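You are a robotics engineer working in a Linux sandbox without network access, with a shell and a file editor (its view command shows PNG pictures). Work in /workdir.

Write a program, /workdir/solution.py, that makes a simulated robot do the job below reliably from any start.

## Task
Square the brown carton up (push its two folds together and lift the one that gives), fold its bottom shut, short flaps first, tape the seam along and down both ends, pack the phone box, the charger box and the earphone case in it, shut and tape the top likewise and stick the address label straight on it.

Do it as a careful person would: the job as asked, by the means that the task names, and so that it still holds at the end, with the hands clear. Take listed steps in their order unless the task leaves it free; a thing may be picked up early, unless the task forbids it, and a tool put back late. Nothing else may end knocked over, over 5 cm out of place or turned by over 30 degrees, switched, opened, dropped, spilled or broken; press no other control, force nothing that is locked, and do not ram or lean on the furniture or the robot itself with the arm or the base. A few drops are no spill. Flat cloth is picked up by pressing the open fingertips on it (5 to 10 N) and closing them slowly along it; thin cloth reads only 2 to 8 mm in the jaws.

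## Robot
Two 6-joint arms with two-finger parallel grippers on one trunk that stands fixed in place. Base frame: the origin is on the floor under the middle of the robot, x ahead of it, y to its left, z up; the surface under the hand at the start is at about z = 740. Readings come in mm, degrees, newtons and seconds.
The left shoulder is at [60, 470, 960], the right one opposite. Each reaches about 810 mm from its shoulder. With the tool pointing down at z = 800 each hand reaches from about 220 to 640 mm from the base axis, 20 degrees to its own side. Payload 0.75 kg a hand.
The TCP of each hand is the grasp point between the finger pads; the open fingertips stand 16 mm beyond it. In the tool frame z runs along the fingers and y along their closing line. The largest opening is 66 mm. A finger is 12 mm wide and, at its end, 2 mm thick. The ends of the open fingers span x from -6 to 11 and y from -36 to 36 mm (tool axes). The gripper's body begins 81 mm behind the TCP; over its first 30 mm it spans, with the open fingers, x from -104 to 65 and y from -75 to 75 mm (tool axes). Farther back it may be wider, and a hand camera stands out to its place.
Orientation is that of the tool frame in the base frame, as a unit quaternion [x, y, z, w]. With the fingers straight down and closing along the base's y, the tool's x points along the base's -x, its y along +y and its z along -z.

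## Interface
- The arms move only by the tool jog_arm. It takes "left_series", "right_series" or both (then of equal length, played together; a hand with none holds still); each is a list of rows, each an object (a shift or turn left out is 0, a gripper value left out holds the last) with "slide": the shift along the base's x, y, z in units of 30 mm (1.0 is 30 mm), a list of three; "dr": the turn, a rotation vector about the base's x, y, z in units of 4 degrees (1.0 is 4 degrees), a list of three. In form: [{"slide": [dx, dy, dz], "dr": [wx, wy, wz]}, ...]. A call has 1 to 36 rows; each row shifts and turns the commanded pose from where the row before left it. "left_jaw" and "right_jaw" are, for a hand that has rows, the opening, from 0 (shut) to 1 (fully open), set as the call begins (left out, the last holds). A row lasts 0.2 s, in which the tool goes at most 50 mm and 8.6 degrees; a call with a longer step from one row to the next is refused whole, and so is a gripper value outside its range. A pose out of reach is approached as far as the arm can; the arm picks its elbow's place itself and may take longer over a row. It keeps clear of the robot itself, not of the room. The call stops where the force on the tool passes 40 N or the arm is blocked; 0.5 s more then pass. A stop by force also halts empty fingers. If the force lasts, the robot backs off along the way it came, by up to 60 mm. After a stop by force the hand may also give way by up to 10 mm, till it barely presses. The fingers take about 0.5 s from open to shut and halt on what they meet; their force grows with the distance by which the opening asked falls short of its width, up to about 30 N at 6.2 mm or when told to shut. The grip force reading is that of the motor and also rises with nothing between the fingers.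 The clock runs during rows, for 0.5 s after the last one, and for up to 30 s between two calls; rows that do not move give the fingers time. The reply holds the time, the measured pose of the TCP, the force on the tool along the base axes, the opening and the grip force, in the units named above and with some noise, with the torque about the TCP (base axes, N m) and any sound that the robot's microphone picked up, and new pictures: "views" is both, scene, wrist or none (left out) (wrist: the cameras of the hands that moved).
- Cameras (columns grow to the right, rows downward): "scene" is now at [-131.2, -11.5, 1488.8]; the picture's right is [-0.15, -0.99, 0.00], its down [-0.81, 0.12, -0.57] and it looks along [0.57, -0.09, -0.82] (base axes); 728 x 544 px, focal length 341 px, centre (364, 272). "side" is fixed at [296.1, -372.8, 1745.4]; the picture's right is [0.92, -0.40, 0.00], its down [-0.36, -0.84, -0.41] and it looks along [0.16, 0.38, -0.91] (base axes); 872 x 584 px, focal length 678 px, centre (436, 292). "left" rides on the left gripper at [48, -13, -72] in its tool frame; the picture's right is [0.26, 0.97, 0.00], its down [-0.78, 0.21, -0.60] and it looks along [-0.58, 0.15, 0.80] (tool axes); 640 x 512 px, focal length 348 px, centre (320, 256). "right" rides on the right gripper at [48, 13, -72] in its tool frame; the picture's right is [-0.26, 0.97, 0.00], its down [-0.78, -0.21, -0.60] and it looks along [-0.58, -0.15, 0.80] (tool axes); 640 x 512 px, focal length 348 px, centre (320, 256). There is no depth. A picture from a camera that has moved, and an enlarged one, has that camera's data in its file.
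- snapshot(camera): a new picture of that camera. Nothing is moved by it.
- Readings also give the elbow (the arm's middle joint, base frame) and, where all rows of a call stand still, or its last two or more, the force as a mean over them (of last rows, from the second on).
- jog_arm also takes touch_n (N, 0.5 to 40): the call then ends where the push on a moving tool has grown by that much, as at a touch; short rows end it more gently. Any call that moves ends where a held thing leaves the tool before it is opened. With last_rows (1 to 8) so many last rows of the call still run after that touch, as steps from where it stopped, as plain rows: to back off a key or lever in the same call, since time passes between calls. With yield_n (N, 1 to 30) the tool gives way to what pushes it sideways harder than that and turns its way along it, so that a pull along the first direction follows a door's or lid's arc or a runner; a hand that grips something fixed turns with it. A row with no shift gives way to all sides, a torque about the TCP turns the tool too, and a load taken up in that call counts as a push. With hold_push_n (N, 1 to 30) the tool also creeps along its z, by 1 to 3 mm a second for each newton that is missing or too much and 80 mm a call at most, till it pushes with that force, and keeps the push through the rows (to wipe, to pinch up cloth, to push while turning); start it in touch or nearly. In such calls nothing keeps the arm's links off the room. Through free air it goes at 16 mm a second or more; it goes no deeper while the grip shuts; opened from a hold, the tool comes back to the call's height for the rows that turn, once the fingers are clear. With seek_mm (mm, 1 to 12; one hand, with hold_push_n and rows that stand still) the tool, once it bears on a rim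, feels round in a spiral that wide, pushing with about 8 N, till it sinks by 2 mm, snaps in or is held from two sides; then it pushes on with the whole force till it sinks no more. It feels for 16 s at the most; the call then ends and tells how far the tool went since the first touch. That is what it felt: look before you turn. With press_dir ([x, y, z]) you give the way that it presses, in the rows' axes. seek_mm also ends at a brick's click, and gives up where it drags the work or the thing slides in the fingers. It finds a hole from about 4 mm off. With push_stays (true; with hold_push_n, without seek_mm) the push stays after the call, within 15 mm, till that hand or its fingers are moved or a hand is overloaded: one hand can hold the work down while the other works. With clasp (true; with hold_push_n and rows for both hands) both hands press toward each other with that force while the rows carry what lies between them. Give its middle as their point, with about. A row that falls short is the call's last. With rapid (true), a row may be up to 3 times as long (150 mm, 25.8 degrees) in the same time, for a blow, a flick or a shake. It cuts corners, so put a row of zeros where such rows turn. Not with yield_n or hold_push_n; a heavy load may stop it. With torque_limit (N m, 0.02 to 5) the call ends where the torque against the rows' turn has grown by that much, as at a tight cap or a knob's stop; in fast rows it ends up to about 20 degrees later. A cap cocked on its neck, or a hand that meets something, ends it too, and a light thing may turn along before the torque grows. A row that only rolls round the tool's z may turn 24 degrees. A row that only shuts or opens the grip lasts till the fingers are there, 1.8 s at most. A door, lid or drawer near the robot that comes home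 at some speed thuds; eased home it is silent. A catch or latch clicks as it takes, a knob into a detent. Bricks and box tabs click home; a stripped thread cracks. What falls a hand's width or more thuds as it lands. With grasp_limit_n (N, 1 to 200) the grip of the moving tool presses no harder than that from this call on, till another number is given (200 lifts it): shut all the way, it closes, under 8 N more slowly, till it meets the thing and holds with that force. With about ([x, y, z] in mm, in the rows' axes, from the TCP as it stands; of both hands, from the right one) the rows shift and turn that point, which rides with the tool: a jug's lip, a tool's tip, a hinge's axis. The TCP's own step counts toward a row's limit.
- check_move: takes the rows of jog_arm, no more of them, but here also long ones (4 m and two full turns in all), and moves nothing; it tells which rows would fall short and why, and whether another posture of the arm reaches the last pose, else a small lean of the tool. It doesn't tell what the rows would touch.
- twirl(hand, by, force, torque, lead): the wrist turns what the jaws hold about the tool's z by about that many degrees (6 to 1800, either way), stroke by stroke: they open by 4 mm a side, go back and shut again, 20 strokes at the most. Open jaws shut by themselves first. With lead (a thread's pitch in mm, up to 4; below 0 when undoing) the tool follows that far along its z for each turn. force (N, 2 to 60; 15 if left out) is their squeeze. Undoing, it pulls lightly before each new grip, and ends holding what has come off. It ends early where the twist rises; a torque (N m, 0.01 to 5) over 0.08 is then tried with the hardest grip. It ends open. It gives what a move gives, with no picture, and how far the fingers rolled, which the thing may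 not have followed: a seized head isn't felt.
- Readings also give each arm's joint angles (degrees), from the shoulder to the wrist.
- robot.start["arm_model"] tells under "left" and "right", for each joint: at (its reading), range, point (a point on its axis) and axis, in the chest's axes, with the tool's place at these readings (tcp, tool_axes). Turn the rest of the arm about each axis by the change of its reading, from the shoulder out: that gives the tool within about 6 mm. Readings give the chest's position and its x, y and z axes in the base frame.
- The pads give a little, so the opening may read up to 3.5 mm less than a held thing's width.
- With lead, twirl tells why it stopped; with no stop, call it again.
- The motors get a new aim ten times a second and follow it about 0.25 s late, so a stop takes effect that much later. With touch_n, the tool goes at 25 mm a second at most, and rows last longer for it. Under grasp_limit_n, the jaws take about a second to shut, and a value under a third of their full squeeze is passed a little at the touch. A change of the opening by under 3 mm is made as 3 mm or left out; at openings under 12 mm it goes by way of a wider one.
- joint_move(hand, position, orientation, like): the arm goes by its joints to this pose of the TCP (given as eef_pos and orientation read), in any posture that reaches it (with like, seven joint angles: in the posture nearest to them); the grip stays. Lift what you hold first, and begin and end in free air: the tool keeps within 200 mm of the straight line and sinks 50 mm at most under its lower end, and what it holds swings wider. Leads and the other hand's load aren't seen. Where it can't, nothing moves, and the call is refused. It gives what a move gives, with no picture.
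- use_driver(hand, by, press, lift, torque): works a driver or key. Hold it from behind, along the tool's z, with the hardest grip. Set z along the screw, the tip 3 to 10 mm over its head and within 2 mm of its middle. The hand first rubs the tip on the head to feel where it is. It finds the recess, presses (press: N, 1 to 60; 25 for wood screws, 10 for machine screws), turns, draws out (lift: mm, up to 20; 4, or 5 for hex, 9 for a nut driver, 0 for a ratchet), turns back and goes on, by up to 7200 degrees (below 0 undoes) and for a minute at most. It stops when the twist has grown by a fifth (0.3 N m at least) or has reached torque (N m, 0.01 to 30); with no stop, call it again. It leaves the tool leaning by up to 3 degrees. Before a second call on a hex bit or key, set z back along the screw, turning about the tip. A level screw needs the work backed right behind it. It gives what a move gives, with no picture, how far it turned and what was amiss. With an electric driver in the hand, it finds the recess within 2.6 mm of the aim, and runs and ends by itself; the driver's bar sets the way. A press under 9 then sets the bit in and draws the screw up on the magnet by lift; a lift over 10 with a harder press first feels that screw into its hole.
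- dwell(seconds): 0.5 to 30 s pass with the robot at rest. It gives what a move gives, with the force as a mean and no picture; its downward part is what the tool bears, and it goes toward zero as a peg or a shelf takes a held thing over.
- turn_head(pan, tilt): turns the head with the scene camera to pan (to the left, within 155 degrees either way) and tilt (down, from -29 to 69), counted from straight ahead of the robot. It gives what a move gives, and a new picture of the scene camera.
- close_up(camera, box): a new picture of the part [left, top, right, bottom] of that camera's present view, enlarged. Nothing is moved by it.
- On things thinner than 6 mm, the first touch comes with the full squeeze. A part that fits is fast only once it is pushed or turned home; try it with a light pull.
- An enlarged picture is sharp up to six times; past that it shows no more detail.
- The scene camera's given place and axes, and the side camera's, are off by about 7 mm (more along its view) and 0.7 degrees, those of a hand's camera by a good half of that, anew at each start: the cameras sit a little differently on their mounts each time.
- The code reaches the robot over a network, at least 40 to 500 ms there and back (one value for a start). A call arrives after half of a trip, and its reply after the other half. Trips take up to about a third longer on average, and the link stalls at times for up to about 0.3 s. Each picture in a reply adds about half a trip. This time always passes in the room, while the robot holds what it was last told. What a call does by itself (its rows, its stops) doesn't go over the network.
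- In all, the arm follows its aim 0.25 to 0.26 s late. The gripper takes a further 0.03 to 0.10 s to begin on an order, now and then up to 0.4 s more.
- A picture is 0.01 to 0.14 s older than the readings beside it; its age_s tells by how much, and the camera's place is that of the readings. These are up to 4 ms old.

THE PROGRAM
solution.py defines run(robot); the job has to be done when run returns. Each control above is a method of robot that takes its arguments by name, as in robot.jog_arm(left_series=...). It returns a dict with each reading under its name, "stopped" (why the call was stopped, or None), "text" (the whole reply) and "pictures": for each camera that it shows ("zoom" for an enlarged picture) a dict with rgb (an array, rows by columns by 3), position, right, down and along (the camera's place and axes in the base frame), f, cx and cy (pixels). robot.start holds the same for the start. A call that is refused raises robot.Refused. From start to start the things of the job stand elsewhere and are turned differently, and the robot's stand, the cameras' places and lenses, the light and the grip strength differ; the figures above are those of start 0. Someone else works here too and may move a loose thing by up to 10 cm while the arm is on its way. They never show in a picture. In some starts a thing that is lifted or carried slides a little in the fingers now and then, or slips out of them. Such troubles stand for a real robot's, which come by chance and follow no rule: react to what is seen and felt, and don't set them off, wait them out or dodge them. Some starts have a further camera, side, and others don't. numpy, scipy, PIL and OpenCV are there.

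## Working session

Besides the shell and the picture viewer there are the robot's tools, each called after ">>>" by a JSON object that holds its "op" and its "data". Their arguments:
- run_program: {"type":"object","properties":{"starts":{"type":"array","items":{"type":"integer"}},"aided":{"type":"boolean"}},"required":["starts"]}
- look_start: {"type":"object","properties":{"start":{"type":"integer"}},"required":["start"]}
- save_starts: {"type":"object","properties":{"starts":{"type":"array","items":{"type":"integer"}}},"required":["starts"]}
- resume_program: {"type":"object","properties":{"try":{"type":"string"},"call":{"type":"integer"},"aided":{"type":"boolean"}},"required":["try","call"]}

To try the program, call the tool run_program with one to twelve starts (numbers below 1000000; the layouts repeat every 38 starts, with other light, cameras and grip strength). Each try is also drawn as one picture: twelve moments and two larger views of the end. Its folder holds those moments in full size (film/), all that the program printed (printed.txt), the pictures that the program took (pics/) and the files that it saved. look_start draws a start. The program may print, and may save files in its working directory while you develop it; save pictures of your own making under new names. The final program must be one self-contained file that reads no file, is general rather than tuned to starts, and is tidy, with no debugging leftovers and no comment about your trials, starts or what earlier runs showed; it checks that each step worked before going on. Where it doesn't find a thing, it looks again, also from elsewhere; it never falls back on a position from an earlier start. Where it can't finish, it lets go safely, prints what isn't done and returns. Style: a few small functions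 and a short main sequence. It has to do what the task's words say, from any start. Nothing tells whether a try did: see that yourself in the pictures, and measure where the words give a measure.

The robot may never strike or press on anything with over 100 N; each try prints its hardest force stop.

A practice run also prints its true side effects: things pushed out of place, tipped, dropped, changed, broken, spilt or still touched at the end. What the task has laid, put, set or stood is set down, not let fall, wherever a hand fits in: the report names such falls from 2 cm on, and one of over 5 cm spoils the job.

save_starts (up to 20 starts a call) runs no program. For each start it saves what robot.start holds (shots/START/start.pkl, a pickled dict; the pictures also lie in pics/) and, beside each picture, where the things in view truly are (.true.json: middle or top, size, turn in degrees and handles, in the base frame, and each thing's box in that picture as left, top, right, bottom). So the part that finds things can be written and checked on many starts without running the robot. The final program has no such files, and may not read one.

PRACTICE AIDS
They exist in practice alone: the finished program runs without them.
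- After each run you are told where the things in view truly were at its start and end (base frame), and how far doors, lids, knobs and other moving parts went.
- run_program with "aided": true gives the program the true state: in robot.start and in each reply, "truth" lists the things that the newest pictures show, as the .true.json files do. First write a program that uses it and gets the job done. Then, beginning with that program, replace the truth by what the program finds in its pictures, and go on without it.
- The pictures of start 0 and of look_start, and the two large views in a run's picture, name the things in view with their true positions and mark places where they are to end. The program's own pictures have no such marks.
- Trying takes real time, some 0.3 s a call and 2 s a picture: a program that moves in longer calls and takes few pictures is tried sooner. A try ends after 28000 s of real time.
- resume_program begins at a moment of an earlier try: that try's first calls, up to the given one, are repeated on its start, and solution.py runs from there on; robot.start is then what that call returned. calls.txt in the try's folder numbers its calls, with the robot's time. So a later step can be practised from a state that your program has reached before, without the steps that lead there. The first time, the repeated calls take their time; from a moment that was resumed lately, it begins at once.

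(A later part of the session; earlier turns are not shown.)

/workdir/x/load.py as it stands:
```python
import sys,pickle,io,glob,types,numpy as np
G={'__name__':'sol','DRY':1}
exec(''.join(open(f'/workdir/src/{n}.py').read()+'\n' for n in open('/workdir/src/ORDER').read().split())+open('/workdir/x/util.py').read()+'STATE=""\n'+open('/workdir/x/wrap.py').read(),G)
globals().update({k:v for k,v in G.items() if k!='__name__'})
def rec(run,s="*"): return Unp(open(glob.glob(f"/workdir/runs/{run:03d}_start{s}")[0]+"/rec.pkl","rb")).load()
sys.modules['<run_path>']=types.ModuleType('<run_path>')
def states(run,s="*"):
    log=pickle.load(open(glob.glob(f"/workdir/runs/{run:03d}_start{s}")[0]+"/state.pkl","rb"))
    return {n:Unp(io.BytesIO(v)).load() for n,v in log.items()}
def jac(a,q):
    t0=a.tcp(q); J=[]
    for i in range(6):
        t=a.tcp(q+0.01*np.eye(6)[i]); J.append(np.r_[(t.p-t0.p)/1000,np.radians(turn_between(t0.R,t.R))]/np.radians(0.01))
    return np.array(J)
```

```bash
cd /workdir && cat src/goods.py src/label.py; cat mk.py dry.py z.sh ed.py
```

```text
# ---------------------------------------------------------------- goods

FLOOR, OVER_FLAPS, GOOD_WEIGHT = TABLE + 7, TABLE + 220, 1.0
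# Where each good goes in the carton: how far along the seam, how far beyond it, and at what height it comes to rest.
STOWAGE = {'phone box': (-26, 34, FLOOR), 'charger box': (-18, -37, FLOOR), 'earphone case': (-5, 30, FLOOR + 34)}
# A hand with its fingers either side of a good, tipped by lean toward the good's length and by slant about it.
Grip = namedtuple('Grip', 'arm good lean slant', defaults=(0,))


def gap(thing, others):
    """The least room on the table between a thing, which may be at many places, and others."""
    rooms = []
    for other in others:
        axes = np.array([way for along in (thing.along, other.along) for way in (along, cross(Z, along))])
        extents = np.abs(axes @ axes.T) @ vec(*thing.size[:2], *other.size[:2]) / 2
        rooms.append((np.abs((thing.centre - other.centre) @ axes.T) - extents).max(-1))
    return np.min(rooms, axis=0)


def aspects(good):
    """A good as it lies for a hand that comes from either end, or from either side if the jaws span its length."""
    length, width, height = good.size
    turned = Thing(good.centre, cross(Z, good.along), (width, length, height))
    return [aspect._replace(along=aspect.along * way) for aspect in [good, turned][:1 + (length < 60)] for way in (1, -1)]


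def pose_for(grip):
    good, lean = grip.good, grip.lean
    height = max(6 + lean / 8 + abs(grip.slant) / 2, good.size[2] - 18)
    return Pose(at_height(good.centre, TABLE + height), turn(good.along, grip.slant) @ leaning(good.along, lean, x=good.along))


def usable(grip, others):
    low = pose_for(grip)
    poses, opening = (low, shifted(low, 50 * Z)), min(66, grip.good.size[1] + 16)
    return all(map(grip.arm.reaches, poses)) and all(grip.arm.clearance(pose, others, opening) > 3 for pose in poses)


def grips_on(rig, good, others, leans=(20, 28, 10, 38, 45), slants=(0, 10, -10, 16, -16)):
    """The ways to grip a good where it lies, the handiest first."""
    options = (Grip(arm, aspect, lean, slant) for slant in slants if good.size[1] < 55 or not slant
               for lean in leans for aspect in aspects(good) for arm in rig.arms if aspect.along @ arm.homeward(good.centre) > -0.4)
    return (grip for grip in options if usable(grip, others))


def as_seen(grip, good):
    """The same grip on a good that lies a little otherwise."""
    return grip._replace(good=max(aspects(good), key=lambda aspect: aspect.along @ grip.good.along))


def take(rig, name, grip):
    """Picks a good up and gives the grip it is held with; None, with the good found anew, if it was not where it had been."""
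    arm, width = grip.arm, grip.good.size[1]
    rig.retire(rig.arms[arm is rig.left])
    rig.swing({arm: arm.raised(shifted(pose_for(grip), 45 * grip.good.along), 100)}, jaws={arm: width + 18})
    for height in (50, 25):
        if not confirm(rig, arm, name, *rig.scene.goods[name][:2]):
            break
        grip = as_seen(grip, rig.scene.goods[name])
        rig.reach({arm: shifted(pose_for(grip), height * Z)}, speed=15)
    else:
        pose = pose_for(grip)
        rig.move({arm: shifted(pose, 7 * Z)}, speed=6)
        if arm.lag()[2] > -7:
            rig.move({arm: pose}, speed=6)
            rig.grip(arm, 0, grasp_limit_n=18)
            if abs(arm.width + 1.5 - width) < 6:
                del rig.scene.goods[name]
                arm.hold(arm.pose, GOOD_WEIGHT, [(pose.R.T @ grip.good.along * way * grip.good.size[0] / 3, 25) for way in (-1, 1)])
                rig.move({arm: shifted(pose, 50 * Z)}, speed=15)
                return grip
            rig.grip(arm, 66, grasp_limit_n=200)
    rig.move({arm: arm.raised(arm.target, 70)})
    find(rig, name, grip.good.centre)
    return None


def put_down(rig, name, grip):
    arm, pose = grip.arm, pose_for(grip)
    rig.move({arm: arm.raised(arm.target, 50)})
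    rig.swing({arm: arm.raised(pose, 100)})
    rig.reach({arm: shifted(pose, 25 * Z)})
    rig.move({arm: shifted(pose, -2 * Z)}, speed=8)
    arm.release()
    rig.grip(arm, grip.good.size[1] + 14, grasp_limit_n=200)
    rig.move({arm: [shifted(pose, 50 * Z), arm.raised(pose, 120)]})
    find(rig, name, grip.good.centre)


def stow(rig, grip, box, name):
    """Lowers the held good into the carton, with the hand slanted so that it fits between the flaps."""
    arm, source, width = grip.arm, pose_for(grip), grip.good.size[1]
    t, (along, aside, floor) = box.along, STOWAGE[name]

    def pose(part, height):
        slant = -0.43 * aside * part
        p = at_height(box.top, height + source.p[2] - TABLE + width / 2 * abs(sin(slant)))
        return Pose(p + t * ramp(part, 0.3, -15, 1, along) + cross(t, Z) * aside * part, turn(t, slant) @ leaning(t, 28, x=t))

    inside = [pose(0.3, box.top[2] + 20), pose(0.5, box.top[2] - 16), pose(1, max(floor + 10, FLOOR + 46)), pose(1, floor - 2)]
    above = arm.raised(inside[0], OVER_FLAPS - inside[0].p[2])
    rig.move({arm: arm.raised(source, OVER_FLAPS - source.p[2])})
    rig.swing({arm: above})
    rig.reach({arm: inside[0]}, speed=15); psee(rig,'0',name,box,arm)
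    rig.move({arm: inside[1:]}, speed=8); psee(rig,'in',name,box,arm)
    arm.release()
    rig.grip(arm, width + 8, grasp_limit_n=200)
    rig.move({arm: inside[-2::-1] + [above]}, speed=12); psee(rig,'out',name,box,arm)


def with_spread_flaps(centre, along):
    return Thing(at_height(centre, TABLE), along, (LONG + 10, SHORT + 80, WALL + FLAP + 4))


def zones_in_use(scene):
    """Where the carton and the hands will be before the goods are packed."""
    flat, goal = scene.carton, flat_goal(scene)
    sweep = [Thing(flat.centre + (goal - flat.centre) * s, turn(Z, wrap(90 - yaw_of(flat.along)) * s) @ flat.along, flat.size)
             for s in np.linspace(0.2, 1, 5)]
    return sweep + [Thing(goal, Y, (400, 260)), Thing(goal + 215 * Y, Y, (90, 50)), Thing(work_spot(scene) + 15 * SEAM, SEAM, (290, 190))]


class Clearing:
    """Plans how to shift the goods out of the carton's way, to places from which they can be packed."""

    def __init__(self, rig, scene):
        self.rig, self.scene = rig, scene
        self.in_use, self.box = zones_in_use(scene), with_spread_flaps(packing_spot(scene), SEAM)
        self.spots = np.array([(x, y, TABLE) for x in scene.edge + np.arange(30, 350, 10) for y in np.arange(-400, scene.mat, 10)
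                               if norm((x, -abs(y)) - SHOULDER[:2]) < 610])
        self.bounds = [Thing(vec(scene.edge - 500, 0, TABLE), X, (1000, 4000)), Thing(vec(0, scene.mat + 520, TABLE), X, (4000, 1000))]

    def packable(self, name, goods, leans=(28, 20, 38)):
        later = [goods[other] for other in list(STOWAGE)[list(STOWAGE).index(name) + 1:]]
        return any(grips_on(self.rig, goods[name], later + self.scene.feeder + [self.box], leans, (0,)))

    def untidiness(self, goods):
        return sum(2 if gap(good, self.in_use) < -2 else not self.packable(name, goods) for name, good in goods.items())

    def shifts(self, name, goods):
        """Grips to take a good with and to put it down with: at the nearest free place, the foremost and the hindmost."""
        good, others = goods[name], [goods[other] for other in goods if other != name] + self.scene.feeder
        sources = list(islice(grips_on(self.rig, good, others + [self.scene.carton]), 8))
        places = []
        for along in (good.along, X, Y, level(45), level(135)):
            anywhere = Thing(self.spots, along, good.size)
            free = (gap(anywhere, self.in_use + self.bounds + [self.scene.carton]) > 7) & (gap(anywhere, others) > 15)
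            places += [Thing(spot, along, good.size) for spot in self.spots[free]]
        for order in (lambda p: norm(p - good.centre), lambda p: p[0] - p[1] / 4, lambda p: -p[0] - p[1]):
            options = ((source, Grip(source.arm, aspect, source.lean), place)
                       for place in sorted(places if sources else [], key=lambda place: order(place.centre))
                       if self.packable(name, {**goods, name: place}, (28, 20))
                       for source in sources for aspect in aspects(place) if aspect.size == source.good.size)
            yield from islice((option for option in options if usable(option[1], others + [self.scene.carton])), 1)

    def plan(self):
        """The fewest shifts, as (name, grip to take, grip to put down), that leave the goods as tidy as can be."""
        trials = [([], self.scene.goods)]
        best, least = [], math.inf
        for moves, goods in trials:
            untidiness = self.untidiness(goods)
            if untidiness < least:
                best, least = moves, untidiness
            if not least:
                break
            for name in [name for name in goods if all(name != move[0] for move in moves)]:
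                trials += [(moves + [(name, source, goal)], {**goods, name: place}) for source, goal, place in self.shifts(name, goods)]
        return best


def clear_the_way(rig):
    for _ in range(8):
        moves = Clearing(rig, rig.scene).plan()
        if not moves:
            break
        name, source, goal = moves[0]
        if take(rig, name, source):
            put_down(rig, name, goal)


def pack(rig):
    scene = rig.scene
    for name in STOWAGE:
        for _ in range(4):
            others = [good for other, good in scene.goods.items() if other != name] + scene.feeder + [scene.carton]
            grip = next(grips_on(rig, scene.goods[name], others, (28, 20, 38)), None)
            if not grip:
                raise Trouble(f'the {name} is out of reach')
            grip = take(rig, name, grip)
            if grip:
                stow(rig, grip, scene.box, name)
                find_box(rig, scene.box)
                break
        else:
            raise Trouble(f'the {name} cannot be picked up')
# ---------------------------------------------------------------- label

PINCHED = SIZES['label'][0] / 2 - 14        # how far from its middle the fingertips take the label
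# The left hand on the label's free end: which way up it is, how far it is swung round in the label's plane, and its slope.
Pinch = namedtuple('Pinch', 'roll swing slope')


def on_label(pinch, point, along, slope):
    """The fingertips at a point of the label, whose end they hold bent up by slope."""
    across = cross(Z, along)
    return Pose(point, turn(across, slope) @ turn(Z, pinch.swing) @ frame(along, x=across * pinch.roll))


def peeling(pinch, label):
    """The left hand's poses before the label's free end, round it, and having drawn the label off."""
    at = on_label(pinch, label.centre + Z * label.size[2] - label.along * PINCHED, label.along, pinch.slope)
    return shifted(at, -26 * label.along), at, shifted(at, -30 * label.along + 40 * Z), shifted(at, -35 * label.along + 120 * Z)


def label_place(box):
    return box.top + Z * CARD / 2 + cross(Z, box.along) * 28


def laying(pinch, box, height=0.0, back=0.0):
    slope = math.degrees(math.asin(min(0.7, 0.42 / cos(pinch.swing))))
    return on_label(pinch, label_place(box) + box.along * (PINCHED + back) + Z * height, -box.along, slope)


def choose_pinch(rig):
    """The flattest way to take the label that keeps the hand off the carton and serves to lay it, too."""
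    hand, scene = rig.left, rig.scene
    options = map(Pinch._make, product((1, -1), range(-60, 31, 10), range(20, 61, 5)))
    for pinch in sorted(options, key=lambda pinch: pinch.slope + 0.4 * abs(pinch.swing)):
        poses = peeling(pinch, scene.label)
        if (all(map(hand.reaches, (*poses, laying(pinch, scene.box), laying(pinch, scene.box, 100, 60))))
                and min(hand.clearance(pose, [scene.carton], 36) for pose in poses) > 12):
            return pinch
    raise Trouble('the label is out of reach')


def take_label(rig):
    hand = rig.left
    for _ in range(4):
        label, pinch = rig.scene.label, choose_pinch(rig); 'DRY' in globals() or print(pinch)
        rig.swing({hand: hand.raised(peeling(pinch, label)[0], 80)}, jaws={hand: 50})
        if confirm(rig, hand, 'label', label.centre, label.along):
            before, at, *off = peeling(pinch, rig.scene.label)
            rig.reach({hand: before}, jaws={hand: 36})
            rig.reach({hand: at}, speed=10); lsee(rig,'at')
            rig.grip(hand, 0)
            rig.move({hand: off[0]}, speed=6); lsee(rig,'pull')
            rig.move({hand: off[1]}, speed=10); lsee(rig,'off')
            return pinch
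        find(rig, 'label', label.centre)
    raise Trouble('the label cannot be picked up')


def dab(rig, box, places):
    """Presses the label on with the right hand's fingertips, at these places along it."""
    def pose(along, height=0.0, force=0.0):
        return Pose(label_place(box) + box.along * along + Z * (height + 2), leaning(-box.along, 25, x=-box.along), -force * Z)

    for along in places:
        if norm(rig.right.target.p - pose(along).p) > 60:
            rig.swing({rig.right: pose(along, 60)}, jaws={rig.right: 36})
        rig.reach({rig.right: pose(along, 12)}, speed=15)
        rig.move({rig.right: [pose(along, 0, 2), pose(along, 0, 7), pose(along, 0, 7), pose(along), pose(along, 12)]}, speed=8)


def lay_label(rig, pinch):
    """Lets the label's hanging end down on the carton, and presses it on from there."""
    left, box = rig.left, rig.scene.box
    rig.swing({left: laying(pinch, box, 110)})
    rig.reach({left: laying(pinch, box, 75)}); lsee(rig,'over')
    rig.move({left: [laying(pinch, box, *stop) for stop in ((50, 10), (30, 4), (10, 1))]}, speed=8); lsee(rig,'10')
    dab(rig, box, (-49, -35, -21, -7)); lsee(rig,'dabbed')
    rig.move({left: laying(pinch, box, 16, 1)}, jaws={left: 14}, rest=3)
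    rig.move({left: laying(pinch, box, 18, 45)}, speed=6); lsee(rig,'out')
    rig.move({left: laying(pinch, box, 100, 60)})
    dab(rig, box, (7, 21, 35, 49)); lsee(rig,'done')


def label_on(rig, box):
    """Looks whether the label lies straight on the carton."""
    def model(values, eye):
        return block(vec(*values[:2], box.top[2] + CARD / 2), (*SIZES['label'][:2], 0), turn(Z, values[2]), 5)

    guess = vec(*label_place(box)[:2], yaw_of(box.along))
    values = make_sure(rig, 'label', box.top, 160, lambda views: locate(views, model, [guess], (30, 30), 25, 4)); pr('label',values-guess)
    return abs(wrap(values[2] - guess[2])) < 6


def stick_label(rig):
    find(rig, 'label', rig.scene.label.centre)
    lay_label(rig, take_label(rig))
    if not label_on(rig, find_box(rig, rig.scene.box)):
        raise Trouble('the label is not straight')
#!/usr/bin/env python3
# mk.py [run:call] experiment.py : all of src/ + x/util.py + experiment + harness
import sys,pickle,base64,glob,py_compile,os
os.chdir('/workdir'); a=sys.argv[1:]; st=''
if ':' in a[0]:
    r,c=a.pop(0).split(':'); r,_,s=r.partition('_'); d=glob.glob(f'runs/{int(r):03d}_start{s or "*"}')[0]
    log=pickle.load(open(d+'/state.pkl','rb')); c=int(c) if c else max(log)
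    st=base64.b64encode(log[c]).decode(); print(d,c)
src=[f'src/{n}.py' for n in open('src/ORDER').read().split()]
open('solution.py','w').write(''.join(open(f).read()+'\n' for f in src+['x/util.py']+a)+f'STATE={st!r}\n'+open('x/wrap.py').read())
py_compile.compile('solution.py',doraise=True)
os.system('python3 dry.py')
#!/usr/bin/env python3
"""kinematic dry run of solution.py (ideal arms, ideal perception): dry.py [layouts]"""
import sys,io,contextlib,pickle,os,traceback
os.chdir('/workdir'); sys.path.insert(0,'.'); from tab import truth
G={'__name__':'sol','DRY':True}; exec(compile(open('solution.py').read(),'solution.py','exec'),G); globals().update({k:v for k,v in G.items() if k[0]!='_'})
exec(open('x/fake.py').read())
play=Rig.play; warn={}
def fake(s,tracks,jaws=None,**k):
    for arm,t in tracks.items():
        Q=np.array([q for q,f in t])
        if Q[:,4].min()<11 or Q[:,2].min()<44 or abs(Q[:,[3,5]]).max()>163:
            f=sys._getframe()
            while f.f_code.co_name in('fake','play','move','swing','reach','grip','settle','feel','retire','go','roll'): f=f.f_back
            warn.setdefault(f'{arm.name[0]} {f.f_code.co_name}',f'{Q[:,2].min():.0f}/{Q[:,4].min():.0f}/{abs(Q[:,[3,5]]).max():.0f}')
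    play(s,tracks,jaws,**k)
    for arm in s.arms: arm.joints=arm.goal
    for arm,w in (jaws or {}).items():
        arm.width=min(w,66); f=sys._getframe()
        while f and f.f_code.co_name not in('take','take_gun','take_label'): f=f.f_back
        if f and not w: arm.width=f.f_locals.get('width',21 if 'gun' in f.f_code.co_name else 0)
Rig.play=fake
for n in map(int,sys.argv[1:] or [25]):
    d=pickle.load(open(f'shots/{n}/start.pkl','rb')); T={k.replace('brown carton ',''):v for k,v in truth(n).items()}; warn.clear()
    if 'back wall' not in T: c=T['brown carton']; T['back wall']={'axis':level(c['yaw']-90),'centre':tv(c['centre'])+150*level(c['yaw'])}
    W.clear(); W['scene']=true_scene(T)
    class Fake:
        class Refused(Exception): pass
        start=d
        def __getattr__(s,n): return lambda **k: dict(stopped=None,text='',pictures=dict(d['pictures'],zoom=d['pictures']['scene']))
    try: run(Fake()); r='ok'
    except Exception as e: r=repr(e)+' '+' < '.join(f'{f.name}:{f.lineno}' for f in traceback.extract_tb(e.__traceback__)[:2:-1] if f.name not in('<lambda>','steps_of'))
    print('dry',n,r,DEV[0].n,*[f'({k} {v})' for k,v in warn.items()],flush=True)
#!/bin/bash
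# z.sh cols scale [regex] [lastN]: montage of the last run's pictures
cd /workdir; d=${RUN:-$(ls -d runs/* | tail -1)}; rm -f tmp/a.png
f=$(ls $d/pics/*.png 2>/dev/null | grep -E "${3:-zoom}" | grep -v /000_ | tail -n ${4:-100})
[ -z "$f" ] && f=$(ls $d/film/*.png | tail -n 3)
python3 mont.py tmp/a.png $1 $2 $f
def sub(p,*pairs):
    p='/workdir/'+p; s=open(p).read()
    for a,b in zip(pairs[::2],pairs[1::2]):
        assert a in s,(p,a)
        s=s.replace(a,b)
    open(p,'w').write(s)
def between(p,a,b,new):
    p='/workdir/'+p; s=open(p).read(); i=s.index(a); j=s.index(b,i) if b else len(s)
    open(p,'w').write(s[:i]+new+s[j:])
```

```bash
cd /workdir && for s in 4 8; do echo "#### $s"; cat runs/121_start$s/log.txt | cut -c1-170; done; ls runs/121_start4 | head -50
```

```text
#### 4
== 0 calibrate 0s
== 49 survey 88s
gauge [1 1 0]
56 flat [442 -185] 94 35 e [0 -1] 0
== 56 clear_the_way 88s
58 confirm earp l True [2 -1 1] 51
63 confirm earp l True [1 0 0] 45
== 78 line_flat_up 149s
85 flat [383 -157] 90 34 e [0 -1] 0
== 85 clear_the_way 167s
== 85 square_up 167s
109 tube [390 -73] 89 82 30 true [388 -76] 89 84
123 box [385 -112] 136 1 [-6 -2 2 2] 17 e [17 -15] 0 th 76 [-6 2 1 2]
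123 box [355 -113] 125 -2 [2 69 5 87] 23 e [-13 -17] -11 th 76 [2 74 5 87]
== 123 seal_bottom 280s
  130 bent [55 -4 0 0] th 85 [377 -101] 141 3 r [1 3 -4] 5
135 box [374 -100] 142 -5 [27 84 0 90] 35 e [0 -1] 0 th 84 [0 88 0 90]
  142 bent [26 -4 54 -4] th 84 [370 -103] 137 3 r [-1 3 -4] 6
147 box [373 -107] 136 -5 [27 87 93 97] 34 e [1 -2] 0 th 84 [0 91 67 98]
  151 level [94 -7 91 -1] th 88 [375 -101] 139 l [-2 1 3] 12 r [6 -3 2] 7
  157 deep [156 -7 150 -2] th 88 [376 -101] 139 l [2 3 -3] 4 r [-2 2 -5] 13
161 box [376 -103] 139 -1 [96 91 91 -2] 33 e [1 -2] 0 th 88 [1 98 0 0]
  165 bent [95 -7 91 44] th 89 [370 -108] 137 3 l [1 0 -6] 10
170 box [372 -108] 137 -1 [96 -8 91 18] 36 e [2 -2] 0 th 89 [1 -1 0 -2]
  174 bent [95 46 91 20] th 88 [371 -105] 137 3 l [0 -2 -2] 6
179 box [369 -108] 137 -2 [96 20 90 30] 36 e [2 -2] 0 th 88 [0 0 -1 10]
  184 before [95 21 91 20] th 88 [367 -106] 137 l [-1 -2 0] 4 r [1 2 -1] 3
  185 42 [95 38 91 34] th 87 [373 -103] 136 l [3 18 2] 10 r [-1 -2 3] 13
  186 66 [95 66 91 64] th 87 [377 -100] 134 l [6 27 3] 10 r [0 -2 4] 13
  187 90 [95 90 91 90] th 87 [377 -100] 134 l [1 -3 -2] 13 r [1 3 -2] 9
189 box [379 -102] 134 -2 [85 36 92 90] 48 e [2 -2] 0 th 87 [-11 -55 0 0]
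  197 across [95 90 91 90] th 87 [375 -103] 134 l [1 2 -1] 25 r [2 4 -2] 10
200 box [377 -104] 134 -3 [92 89 90 91] 44 e [2 -1] 0 th 87 [-3 -1 -1 0]
202 confirm tape r True [1 1 0] 41
  206 gripped r [453 -482 752] lag [-1 -1 0] [-4 1 4] 22
212 gun [-1 13 -8 3 5 0] 18 e [-11 -18 -1]
215 gun [1 0 0 3 3 -1] 27 e [-8 -14 1]
  220 [-125 -52 -46 8] r [-128 -3 -68] al -38 lag [-8 5 -4] box [0 0] 
  221 [-125 -8 -35 8] r [-126 -12 -25] al -25 lag [-13 7 -9] box [0 0] rip
  222 [-125 -2 -35 8] r [-126 -6 -22] al -25 lag [-13 3 -5] box [0 0] 
  223 [-125 1 -35 6] r [-127 -8 -19] al -25 lag [-13 3 -6] box [0 0] 
  224 [-125 4 -35 5] r [-125 -8 -15] al -25 lag [-13 2 -6] box [0 0] 
  225 [-125 7 -35 5] r [-127 -9 -12] al -25 lag [-13 2 -7] box [0 0] 
  226 [-125 10 -35 5] r [-127 -7 -10] al -25 lag [-13 2 -7] box [0 0] 
  227 [-125 13 -35 5] r [-125 -8 -7] al -25 lag [-13 2 -5] box [0 0] 
  228 [-125 16 -35 5] r [-125 -8 -3] al -25 lag [-13 3 -7] box [0 0] 
  229 [-125 19 -35 5] r [-123 -7 2] al -25 lag [-16 4 -9] box [0 0] 
  230 [-125 22 -35 5] r [-120 -9 7] al -26 lag [-18 4 -10] box [0 0] 
  231 [-125 25 -35 5] r [-103 -10 16] al -30 lag [-25 4 -10] box [0 0] 
  232 [-95 12 -25 1 9] r [-101 -5 11] al -18 lag [5 0 6] box [0 0] rip
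  233 [-70 12 -11 1 9] r [-73 -7 11] al -5 lag [1 0 4] box [0 0] rip
  234 [-45 12 1 1 9] r [-44 -7 12] al 6 lag [-2 1 3] box [0 0] rip
  235 [-15 12 8 1 9] r [-27 -5 11] al 15 lag [5 2 2] box [0 0] rip
  241 [15 12 14 1 9] r [2 -4 12] al 22 lag [3 3 2] box [0 0] rip
  242 [45 12 23 1 9] r [34 -4 11] al 32 lag [0 3 4] box [0 0] rip
  243 [72 12 33 1 9] r [58 -2 12] al 41 lag [-1 2 5] box [0 0] rip
  244 [95 12 40 1 9] r [80 -4 11] al 50 lag [-1 2 6] box [0 0] rip
  245 [101 12 42 1 9] r [85 -4 12] al 52 lag [-1 1 7] box [0 0] 
  246 [107 12 42 1 9] r [90 -4 12] al 52 lag [0 1 7] box [0 0] rip
  247 [113 12 42 1 9] r [97 -5 12] al 52 lag [0 1 7] box [0 0] 
  248 [119 12 42 1 9] r [103 -4 12] al 52 lag [-1 1 7] box [0 0] 
  249 [125 12 42 1 9] r [110 -3 10] al 52 lag [-1 1 7] box [0 0] 
  250 [131 12 42 1 9] r [137 -1 -10] al 46 lag [-12 -3 18] box [0 0] 
FAIL 250 Trouble('the right hand cannot reach [280.  -5. 913.]') solve:201 < move:323 < go:1690 < finish:1726 < tape_seam:1747 < seal:1784 < seal_bottom:2022
  250 end l [400 -54 920] lag [0 0 -2] [-2 5 27] 0 r [269 1 905] lag [10 -6 18] [2 -18 -8] 22
#### 8
== 0 calibrate 0s
== 49 survey 90s
gauge [1 0 0]
54 find earphone case [1 0 7] 36 1
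57 flat [520 -295] 97 39 e [-1 -2] 0
== 57 clear_the_way 103s
59 confirm char l True [0 -1 0] 58
64 confirm char l True [0 -1 0] 57
84 confirm earp l True [0 -1 3] 45
89 confirm earp l True [1 -2 -1] 39
108 confirm phon l True [1 0 0] 60
113 confirm phon l True [1 0 0] 51
== 131 line_flat_up 241s
138 flat [393 -212] 75 36 e [1 -2] 0
STOP 142 stopped in row 4 (right hand): the force on the tool passed its limit at 41 N (the readings are from after the
FAIL 142 Trouble('stopped in row 4 (right hand): the force on the tool passed its limit at 41 N (the readings are from after the  move:325 < drag_flat:1066 < line_flat_up
  142 end l [379 -42 762] lag [0 0 0] [-9 14 3] 0 r [403 -377 751] lag [0 0 0] [2 1 1] 0
calls.txt
film
film.png
log.txt
pics
printed.txt
rec.pkl
solution.py
state.pkl
v058_cearp.pkl
v063_cearp.pkl
v109_tube.pkl
v123_box.pkl
v135_box.pkl
v147_box.pkl
v161_box.pkl
v170_box.pkl
v179_box.pkl
v189_box.pkl
v200_box.pkl
v202_ctape.pkl
v212_gun.pkl
v215_gun.pkl
```

```bash
cd /workdir && for s in 12 19; do echo "#### $s"; cat runs/121_start$s/log.txt | cut -c1-140 | grep -v "^  [0-9]* \[" ; done
```

```text
#### 12
== 0 calibrate 0s
== 49 survey 87s
gauge [3 -5 0]
56 find tape gun [-4 -1 -1] 51 1
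57 flat [430 -176] 89 35 e [-3 -1] -1
== 57 clear_the_way 98s
59 confirm char l True [0 -2 0] 54
63 confirm char l True [-2 -2 0] 45
82 confirm earp l True [0 0 1] 42
85 confirm earp l True [0 0 0] 48
== 102 line_flat_up 185s
109 flat [382 -184] 90 32 e [-3 0] -1
== 109 clear_the_way 201s
== 109 square_up 201s
129 tube [390 -119] 91 90 32 true [393 -103] 92 84
145 box [383 -121] 137 -9 [-1 -6 1 -1] 43 e [-1 -2] 0 th 80 [-1 -1 1 -2]
== 145 seal_bottom 313s
  151 bent [55 -8 0 0] th 82 [373 -106] 138 3 r [-2 1 -3] 5
156 box [368 -108] 138 -8 [25 -6 1 -2] 36 e [-1 -1] 0 th 82 [-1 2 0 -2]
  161 bent [26 -8 52 -6] th 82 [374 -106] 138 3 r [2 1 -4] 9
166 box [378 -105] 138 -7 [25 -6 25 -2] 37 e [-1 0] 0 th 83 [-1 2 0 -1]
  169 level [98 -8 91 -2] th 87 [381 -107] 139 l [-3 -1 3] 17 r [5 -2 4] 8
  174 deep [148 -8 144 0] th 86 [382 -109] 140 l [4 -1 -18] 18 r [0 2 -5] 14
178 box [375 -110] 137 -2 [97 -6 95 -2] 36 e [0 -1] 0 th 87 [1 2 1 -2]
  183 bent [90 -8 88 47] th 88 [374 -106] 137 3 l [2 0 -4] 12
188 box [373 -106] 137 -2 [91 -6 87 22] 41 e [-2 -1] -1 th 88 [1 2 0 0]
  195 bent [90 47 87 21] th 89 [376 -105] 138 3 l [3 1 -5] 5
200 box [372 -107] 138 -2 [91 21 88 22] 45 e [-2 -1] 0 th 88 [1 0 0 0]
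  204 before [90 22 87 21] th 88 [374 -107] 138 l [0 0 1] 4 r [-1 0 0] 7
  205 42 [90 38 88 33] th 88 [376 -107] 136 l [4 17 6] 14 r [0 -2 3] 12
  206 66 [90 65 89 62] th 87 [379 -106] 135 l [6 27 4] 11 r [2 -3 4] 14
  207 90 [90 90 90 90] th 87 [379 -106] 135 l [3 1 -4] 15 r [0 1 -1] 11
209 box [379 -108] 135 -2 [92 38 90 91] 48 e [-1 -1] 0 th 87 [1 -52 0 0]
  214 across [90 90 90 90] th 87 [376 -109] 135 l [1 -1 -3] 28 r [1 1 -1] 10
217 box [376 -110] 135 -3 [94 90 95 91] 42 e [-1 -1] 0 th 87 [4 0 5 0]
219 confirm tape r True [-6 2 -1] 42
  227 gripped r [427 -516 751] lag [-1 0 1] [-4 2 4] 22
233 gun [0 5 -1 3 1 1] 12 e [-1 -6 10]
235 gun [-1 5 -1 3 0 1] 15 e [0 -5 11]
238 gun [0 2 1 1 0 2] 16 e [0 -3 6]
TEXT 273 heard: snap
283 box [377 -105] 135 -3 [96 89 101 91] 39 e [-1 -1] -1 th 88 [6 -1 11 1]
   tape [48 48 47 46 46 47 45 44 45 42 41 40 38 35 29 24 17]
   tape [72 69 69]
   tape [40 45 51]
298 confirm tape r True [-5 2 -1] 41
  306 gripped r [433 -513 754] lag [-4 0 -1] [-4 1 4] 22
312 gun [0 7 0 3 2 1] 17 e [0 2 4]
315 gun [1 3 0 -1 1 4] 31 e [-1 2 2]
TEXT 346 heard: snap
356 box [378 -103] 135 -3 [99 88 102 91] 39 e [-1 -1] -1 th 87 [8 -2 12 1]
   tape [48 48 46 46 47 46 45 43 44 42 41 39 37 35 28 22 16]
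   tape [73 68 68]
   tape [39 42 48]
372 confirm tape r True [-5 2 0] 41
  380 gripped r [433 -510 752] lag [-1 1 0] [-3 0 3] 22
386 gun [0 5 -4 0 0 2] 13 e [-6 -8 12]
388 gun [0 5 -4 0 1 1] 12 e [-7 -10 11]
390 gun [0 4 -4 0 1 1] 13 e [-6 -8 12]
FAIL 390 Trouble('the tape gun is not in the hand') sight_gun:1660 < tape_seam:1742 < seal:1784 < seal_bottom:2022
  390 end l [338 -62 921] lag [-1 0 -3] [-2 2 25] 66 r [480 -210 944] lag [2 5 1] [14 4 -1] 22
#### 19
== 0 calibrate 0s
== 49 survey 94s
gauge [5 -7 0]
58 find earphone case [3 -2 1] 36 2
60 find tape gun [-7 -3 -1] 42 1
61 flat [472 -150] 90 35 e [-4 -1] -1
== 61 clear_the_way 125s
63 confirm phon l True [0 -1 -1] 56
68 confirm phon l True [-1 0 -1] 47
== 83 line_flat_up 171s
90 flat [408 -186] 90 39 e [-5 0] -1
== 90 clear_the_way 191s
== 90 square_up 191s
114 tube [419 -121] 92 91 32 true [424 -103] 92 84
129 box [425 -126] 137 -2 [-1 -6 3 2] 18 e [4 -7] -1 th 81 [-1 1 2 2]
129 box [418 -120] 136 -9 [1 -7 2 2] 34 e [-4 -1] -2 th 81 [1 0 1 2]
== 129 seal_bottom 310s
  134 bent [56 -9 1 0] th 81 [408 -110] 139 2 r [0 0 -1] 5
139 box [401 -108] 137 -8 [27 -10 1 1] 34 e [-5 0] -1 th 82 [0 -1 0 0]
  143 bent [27 -10 54 -7] th 82 [407 -105] 138 3 r [1 1 -4] 7
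148 box [407 -102] 134 -5 [27 -11 25 -1] 38 e [-4 0] -1 th 85 [0 -1 0 0]
  154 level [96 -10 98 -1] th 88 [412 -99] 139 l [-2 1 1] 18 r [8 -3 6] 9
  160 deep [142 -10 150 -1] th 88 [414 -99] 139 l [3 3 -17] 18 r [-2 0 -5] 14
164 box [410 -100] 138 -2 [87 -11 90 -1] 35 e [-4 -1] -1 th 88 [1 -1 -1 0]
  170 level [102 -10 109 -1] th 88 [414 -99] 139 l [-4 2 7] 17 r [-1 -6 17] 4
  175 deep [158 -10 150 -1] th 85 [412 -94] 139 l [4 4 -6] 6 r [-9 3 -6] 16
179 box [408 -96] 137 -3 [103 -11 101 -1] 34 e [-3 -1] -1 th 87 [1 -1 0 0]
  184 bent [99 -10 98 46] th 87 [408 -105] 138 2 l [0 2 -4] 13
189 box [408 -103] 137 -2 [97 -11 90 22] 38 e [-4 -1] -1 th 88 [1 -1 -2 1]
  196 bent [96 48 92 21] th 89 [407 -106] 138 2 l [2 -1 -4] 3
201 box [402 -108] 137 -3 [97 21 91 22] 40 e [-4 -1] -1 th 87 [1 -1 -1 1]
  205 before [96 22 92 21] th 87 [406 -107] 138 l [0 0 -1] 17 r [0 0 0] 9
  206 42 [96 40 92 34] th 87 [412 -105] 136 l [4 19 6] 11 r [0 -2 4] 14
  207 66 [96 68 92 69] th 87 [414 -102] 135 l [5 29 8] 12 r [2 -4 4] 16
  208 90 [96 90 92 90] th 87 [414 -103] 135 l [3 2 -4] 15 r [0 1 -3] 14
210 box [411 -104] 135 -3 [90 90 90 91] 45 e [-3 -2] 0 th 87 [-6 -1 -1 1]
  218 across [96 90 92 90] th 87 [410 -107] 135 l [0 7 -3] 29 r [0 0 -3] 14
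221 box [407 -108] 135 -3 [95 90 97 91] 42 e [-3 -1] 0 th 87 [-1 0 6 1]
223 confirm tape r True [-11 -2 -1] 37
  230 gripped r [519 -524 752] lag [0 1 -1] [2 0 -2] 22
236 gun [1 0 0 2 0 3] 29 e [-1 -3 4]
239 gun [-1 1 0 0 0 2] 30 e [0 -3 3]
TEXT 274 heard: snap
284 box [408 -102] 135 -3 [95 91 103 92] 40 e [-4 -1] -1 th 87 [-1 1 12 2]
   tape [45 44 46 42 42 43 40 40 38 35 32 26 22 19 14 8 2]
   tape [45 44 47]
   tape [64 63 63]
298 confirm tape r True [-12 -3 -1] 39
  305 gripped r [525 -528 751] lag [-2 1 0] [-2 0 3] 22
311 gun [1 -1 -1 1 -1 3] 22 e [-4 -3 5]
314 gun [-1 2 1 2 1 1] 31 e [-1 0 0]
TEXT 349 heard: snap
359 box [409 -100] 135 -3 [105 91 103 92] 40 e [-3 0] -1 th 87 [9 1 12 2]
   tape [46 45 44 43 41 40 40 40 36 35 30 26 22 18 14 7 2]
   tape [48 45 50]
   tape [63 65 64]
375 confirm tape r True [-11 -3 -1] 40
  385 gripped r [529 -529 750] lag [1 0 2] [-6 1 3] 22
391 gun [1 -3 0 6 2 2] 19 e [2 7 2]
394 gun [-1 1 0 -2 -2 3] 31 e [1 7 2]
TEXT 410 heard: snap
440 box [408 -92] 135 -3 [104 91 106 92] 42 e [-3 -1] -1 th 87 [8 0 14 2]
   tape [46 44 41 42 40 40 40 35 36 31 28 23 18 14 8 2 -4]
   tape [45 42 45]
   tape [64 65 65]
FAIL 447 Trouble('the tape does not stick') seal:1787 < seal_bottom:2022
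  447 end l [278 520 1066] lag [2 0 -6] [4 1 1] 66 r [278 -523 1061] lag [2 3 -1] [7 -1 4] 66
```

```bash
cd /workdir && for s in 28 35; do echo "#### $s"; cat runs/121_start$s/log.txt | cut -c1-140 | grep -v "^  [0-9]* \[" ; done; cat v/base.py v/bx.py v/gn.py
```

```text
#### 28
== 0 calibrate 0s
== 49 survey 103s
gauge [-1 -1 0]
56 flat [370 -207] 102 30 e [1 2] 0
== 56 clear_the_way 103s
58 confirm char l True [1 1 1] 36
63 confirm char l True [2 1 0] 33
80 confirm earp r True [0 0 -2] 39
84 confirm earp r True [0 0 -2] 44
== 99 line_flat_up 214s
106 flat [377 -178] 91 33 e [2 2] 0
== 106 clear_the_way 233s
== 106 square_up 233s
130 tube [385 -134] 90 100 27 true [384 -92] 90 84
145 box [398 -129] 136 -8 [1 -2 2 1] 37 e [2 0] 0 th 81 [1 2 2 1]
== 145 seal_bottom 358s
  152 bent [54 -6 0 0] th 83 [372 -107] 137 3 r [2 3 -4] 4
157 box [366 -105] 137 -8 [26 -6 1 1] 36 e [1 1] 0 th 83 [0 0 1 1]
  162 bent [26 -6 52 -5] th 83 [370 -103] 137 3 r [2 1 -2] 10
167 box [373 -102] 135 -6 [26 -6 26 -2] 38 e [1 1] 0 th 84 [0 0 1 -1]
  173 level [94 -7 88 -2] th 88 [374 -100] 138 l [0 2 4] 12 r [6 -1 1] 7
  178 deep [156 -7 150 -2] th 88 [375 -99] 138 l [3 1 -3] 6 r [1 0 -5] 13
182 box [374 -98] 137 -2 [96 -7 91 -2] 36 e [1 1] 0 th 88 [1 0 -1 -1]
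  185 level [100 -7 94 -1] th 88 [373 -99] 137 l [-3 -1 9] 8 r [3 -2 6] 5
  189 deep [155 -7 151 -1] th 88 [374 -96] 137 l [3 4 -2] 5 r [-2 0 -2] 13
193 box [374 -96] 137 -2 [96 -7 93 -2] 35 e [0 1] -1 th 88 [1 0 1 0]
  200 bent [95 -6 92 43] th 88 [370 -108] 136 3 l [1 -1 -6] 11
205 box [371 -105] 137 -2 [96 -7 93 18] 38 e [0 1] 0 th 88 [0 0 1 -2]
  212 bent [95 44 92 20] th 88 [373 -106] 137 3 l [1 -2 -3] 4
217 box [369 -106] 137 -3 [95 21 93 18] 38 e [1 1] 0 th 87 [0 1 1 -2]
  222 before [95 20 92 20] th 87 [368 -107] 137 l [-3 -1 1] 14 r [0 1 1] 5
  223 42 [95 39 92 39] th 87 [373 -105] 137 l [0 10 4] 14 r [-1 -1 1] 13
  224 66 [95 65 92 66] th 87 [377 -103] 136 l [3 20 6] 9 r [1 -2 2] 14
  225 90 [95 90 92 90] th 87 [375 -104] 136 l [-2 -1 1] 12 r [1 0 0] 11
227 box [377 -104] 135 -3 [94 89 91 91] 43 e [1 1] -1 th 87 [-1 -1 0 1]
  235 across [95 90 92 90] th 87 [374 -105] 135 l [1 2 1] 23 r [2 0 -1] 12
238 box [374 -104] 135 -2 [88 35 96 91] 44 e [1 1] 0 th 87 [-7 -55 4 1]
FAIL 238 Trouble('the long flaps do not shut') hold_shut:1515 < fold_bottom:1523 < seal:1781 < seal_bottom:2022
  238 end l [337 -62 917] lag [-2 -1 1] [1 -3 22] 66 r [280 -522 1062] lag [0 2 -2] [1 0 -5] 0
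#### 35
== 0 calibrate 0s
== 49 survey 99s
gauge [2 2 0]
56 find tape gun [5 2 1] 43 1
57 flat [539 -250] 111 41 e [2 1] 1
== 57 clear_the_way 112s
59 confirm phon l True [0 0 1] 51
63 confirm phon l True [1 1 1] 45
79 confirm char l True [1 3 1] 46
82 confirm char l False [42 -75 0] 7
87 confirm earp l True [0 1 -1] 46
90 confirm earp l True [0 1 -2] 38
107 find earphone case [0 2 -4] 45 1
== 107 line_flat_up 233s
114 flat [464 -222] 100 40 e [2 1] 1
121 flat [379 -193] 90 41 e [2 -1] 1
== 121 clear_the_way 274s
== 121 square_up 274s
146 tube [399 -107] 91 82 33 true [396 -111] 90 84
161 box [387 -119] 136 -3 [0 -6 6 3] 22 e [14 -12] 0 th 76 [0 0 5 3]
161 box [388 -120] 136 -3 [-1 -7 6 3] 22 e [15 -12] 0 th 76 [-1 -1 6 3]
162 box [390 -121] 136 0 [2 -6 6 3] 20 e [17 -14] 0 th 76 [2 0 5 3]
162 box [360 -93] 136 3 [-2 -7 84 3] 24 e [-13 15] 0 th 76 [-2 -1 84 3]
== 162 seal_bottom 397s
  168 bent [56 -9 0 0] th 81 [382 -90] 149 3 r [-5 1 -4] 5
173 box [369 -107] 137 3 [29 -5 89 -2] 18 e [-11 -18] -11 th 82 [2 3 88 -2]
173 box [369 -107] 138 3 [29 -5 89 -2] 18 e [-11 -18] -10 th 82 [2 3 88 -2]
174 box [369 -107] 137 3 [30 -5 89 -2] 19 e [-11 -18] -11 th 82 [3 3 89 -2]
174 box [369 -107] 137 3 [30 -5 92 89] 20 e [-11 -18] -11 th 82 [3 4 91 89]
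177 box [372 -82] 149 2 [62 -10 91 2] 21 e [-8 7] 1 th 82 [35 -1 91 1]
177 box [373 -82] 149 1 [60 -10 91 2] 21 e [-7 6] 1 th 82 [34 -1 90 2]
180 box [370 -81] 149 3 [65 -10 92 2] 18 e [-10 8] 1 th 82 [38 -1 92 2]
180 box [371 -81] 149 3 [65 -10 92 2] 18 e [-9 7] 1 th 82 [38 -1 91 2]
FAIL 180 Trouble('the carton is nowhere to be seen') make_sure:937 < find_box:992 < break_creases:1427 < fold_short_flaps:1464 < fold_bottom
  180 end l [282 522 1068] lag [-2 -2 -8] [6 1 4] 66 r [276 -516 1062] lag [4 -4 -2] [4 -1 1] 66
exec(open('/workdir/x/load.py').read())
import json,time
np.set_printoptions(precision=2)
class Body:
    def __init__(s,errors=None):
        s.left,s.right=s.arms=Arm('left'),Arm('right'); s.head=Camera('scene'); s.cams={c.name:c for c in(s.head,s.left.camera,s.right.camera)}
        for a in s.arms: a.joints=a.goal=np.zeros(6); a.width=66
        for k,e in (errors or {}).items():
            s.cams[k].errors=e
            if s.cams[k].arm: s.cams[k].arm.offsets=e[6:]
    def view(s,p): return View(Shot(s.cams[p['cam']],dict(p,rgb=cv2.imdecode(p['rgb'],1) if p['rgb'].ndim<3 else p['rgb']),p['joints'],p['width'],p.get('limbs',[])))
def unp(f): return Unp(open(f,'rb')).load()
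def tile(ims,cols,name='a',scale=1):
    h=max(i.shape[0] for i in ims); w=max(i.shape[1] for i in ims); M=np.zeros((h*-(-len(ims)//cols),w*cols,3),np.uint8)
    for k,i in enumerate(ims): M[k//cols*h:][:i.shape[0],k%cols*w:][:,:i.shape[1]]=i if i.ndim==3 else i[...,None]
    cv2.imwrite(f'/workdir/tmp/{name}.png',cv2.resize(M[...,::-1],None,fx=scale,fy=scale,interpolation=cv2.INTER_AREA))
def draw(v,shapes,gamma=.7,crop=None,size=None):
    im=(255*(v.rgb/255.)**gamma).astype(np.uint8); k=1; o=np.zeros(2)
    if crop is not None:
        c=v.pixels(crop[0]); h=crop[1]*v.f/norm(crop[0]-v.p); k=size/2/h; o=size/2-k*c
        im=cv2.warpAffine(im,np.c_[np.eye(2)*k,o],(size,size),flags=cv2.INTER_CUBIC)
    for sh,col in zip(shapes,[(255,0,0),(0,255,255),(255,0,255),(0,255,0),(255,255,0),(0,0,255)]*3):
        if not isinstance(sh,Shape): sh=sh[0](sh[1],v.p)
        for u in v.pixels(sh.points[in_sight(v,sh)])*k+o:
            if abs(u).max()<3000: cv2.circle(im,tuple((u*16).round().astype(int)),16,col,-1,cv2.LINE_AA,4)
    return im
def survey_of(run,s):
    d=unp(f'/workdir/runs/{run}_start{s}/cal.pkl'); b=Body(d['errors']); return b,[b.view(p) for p in d['survey']],d['T']

def kept(run,s,pat):
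    for f in sorted(glob.glob(f'/workdir/runs/{run}_start{s}/v{pat}.pkl')):
        d=unp(f); b=Body(d['errors']); b.T=d['T']; b.gauge=d['gauge']; b.args=d.get('args'); b.scene=Scene(); b.name=f.split('/')[-2][:3]+'_'+f.split('start')[-1][:-4]; yield b,[b.view(p) for p in d['views']]
exec(open('/workdir/v/base.py').read())
run,s,pat=sys.argv[1:4]; ims=[]
for b,vs in kept(run,s,pat):
    box=b.args[0]; b.scene.box=box; t=time.time(); m=match_box(vs,box,*eval(sys.argv[4] if len(sys.argv)>4 else '28,12')); v=m.values; c,tt,w=true_box(b)
    pr(b.name,v[:2],v[2],v[3],v[4:],m.score*100,'e',(v[:2]-(c+b.gauge)[:2]),wrap(v[2]-yaw_of(tt)),'th',b.T['left wall']['now'],v[4:]-true_flaps(b),time.time()-t)
    ims.append(draw(vs[0],[(BOTTOM_UP if box.top[2]>880 else TOP_UP,v)],crop=(box.top-20*Z,200),size=450))
tile(ims[-6:],3)
exec(open('/workdir/v/base.py').read())
ims=[]
for b,vs in kept(*sys.argv[1:3],'*_gun'):
    gun,g,tcp=b.args
    for use in (vs,vs[:1],vs[1:]):
        t=time.time(); m=match_gun(use,gun); f=slipped(gun,m.values); pr(b.name,len(use),m.values,m.score*100,'err',g.R.T@(f.p-g.p),g.R.T@turn_between(g.R,f.R),time.time()-t)
        if use is vs: ims+=[draw(v,[placed(gun_shape((v.p-f.p)@f.R),f.p,f.R)],crop=(g.p+g.R@GUN_HUB,150),size=480) for v in vs]
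tile(ims[:4],2)
```

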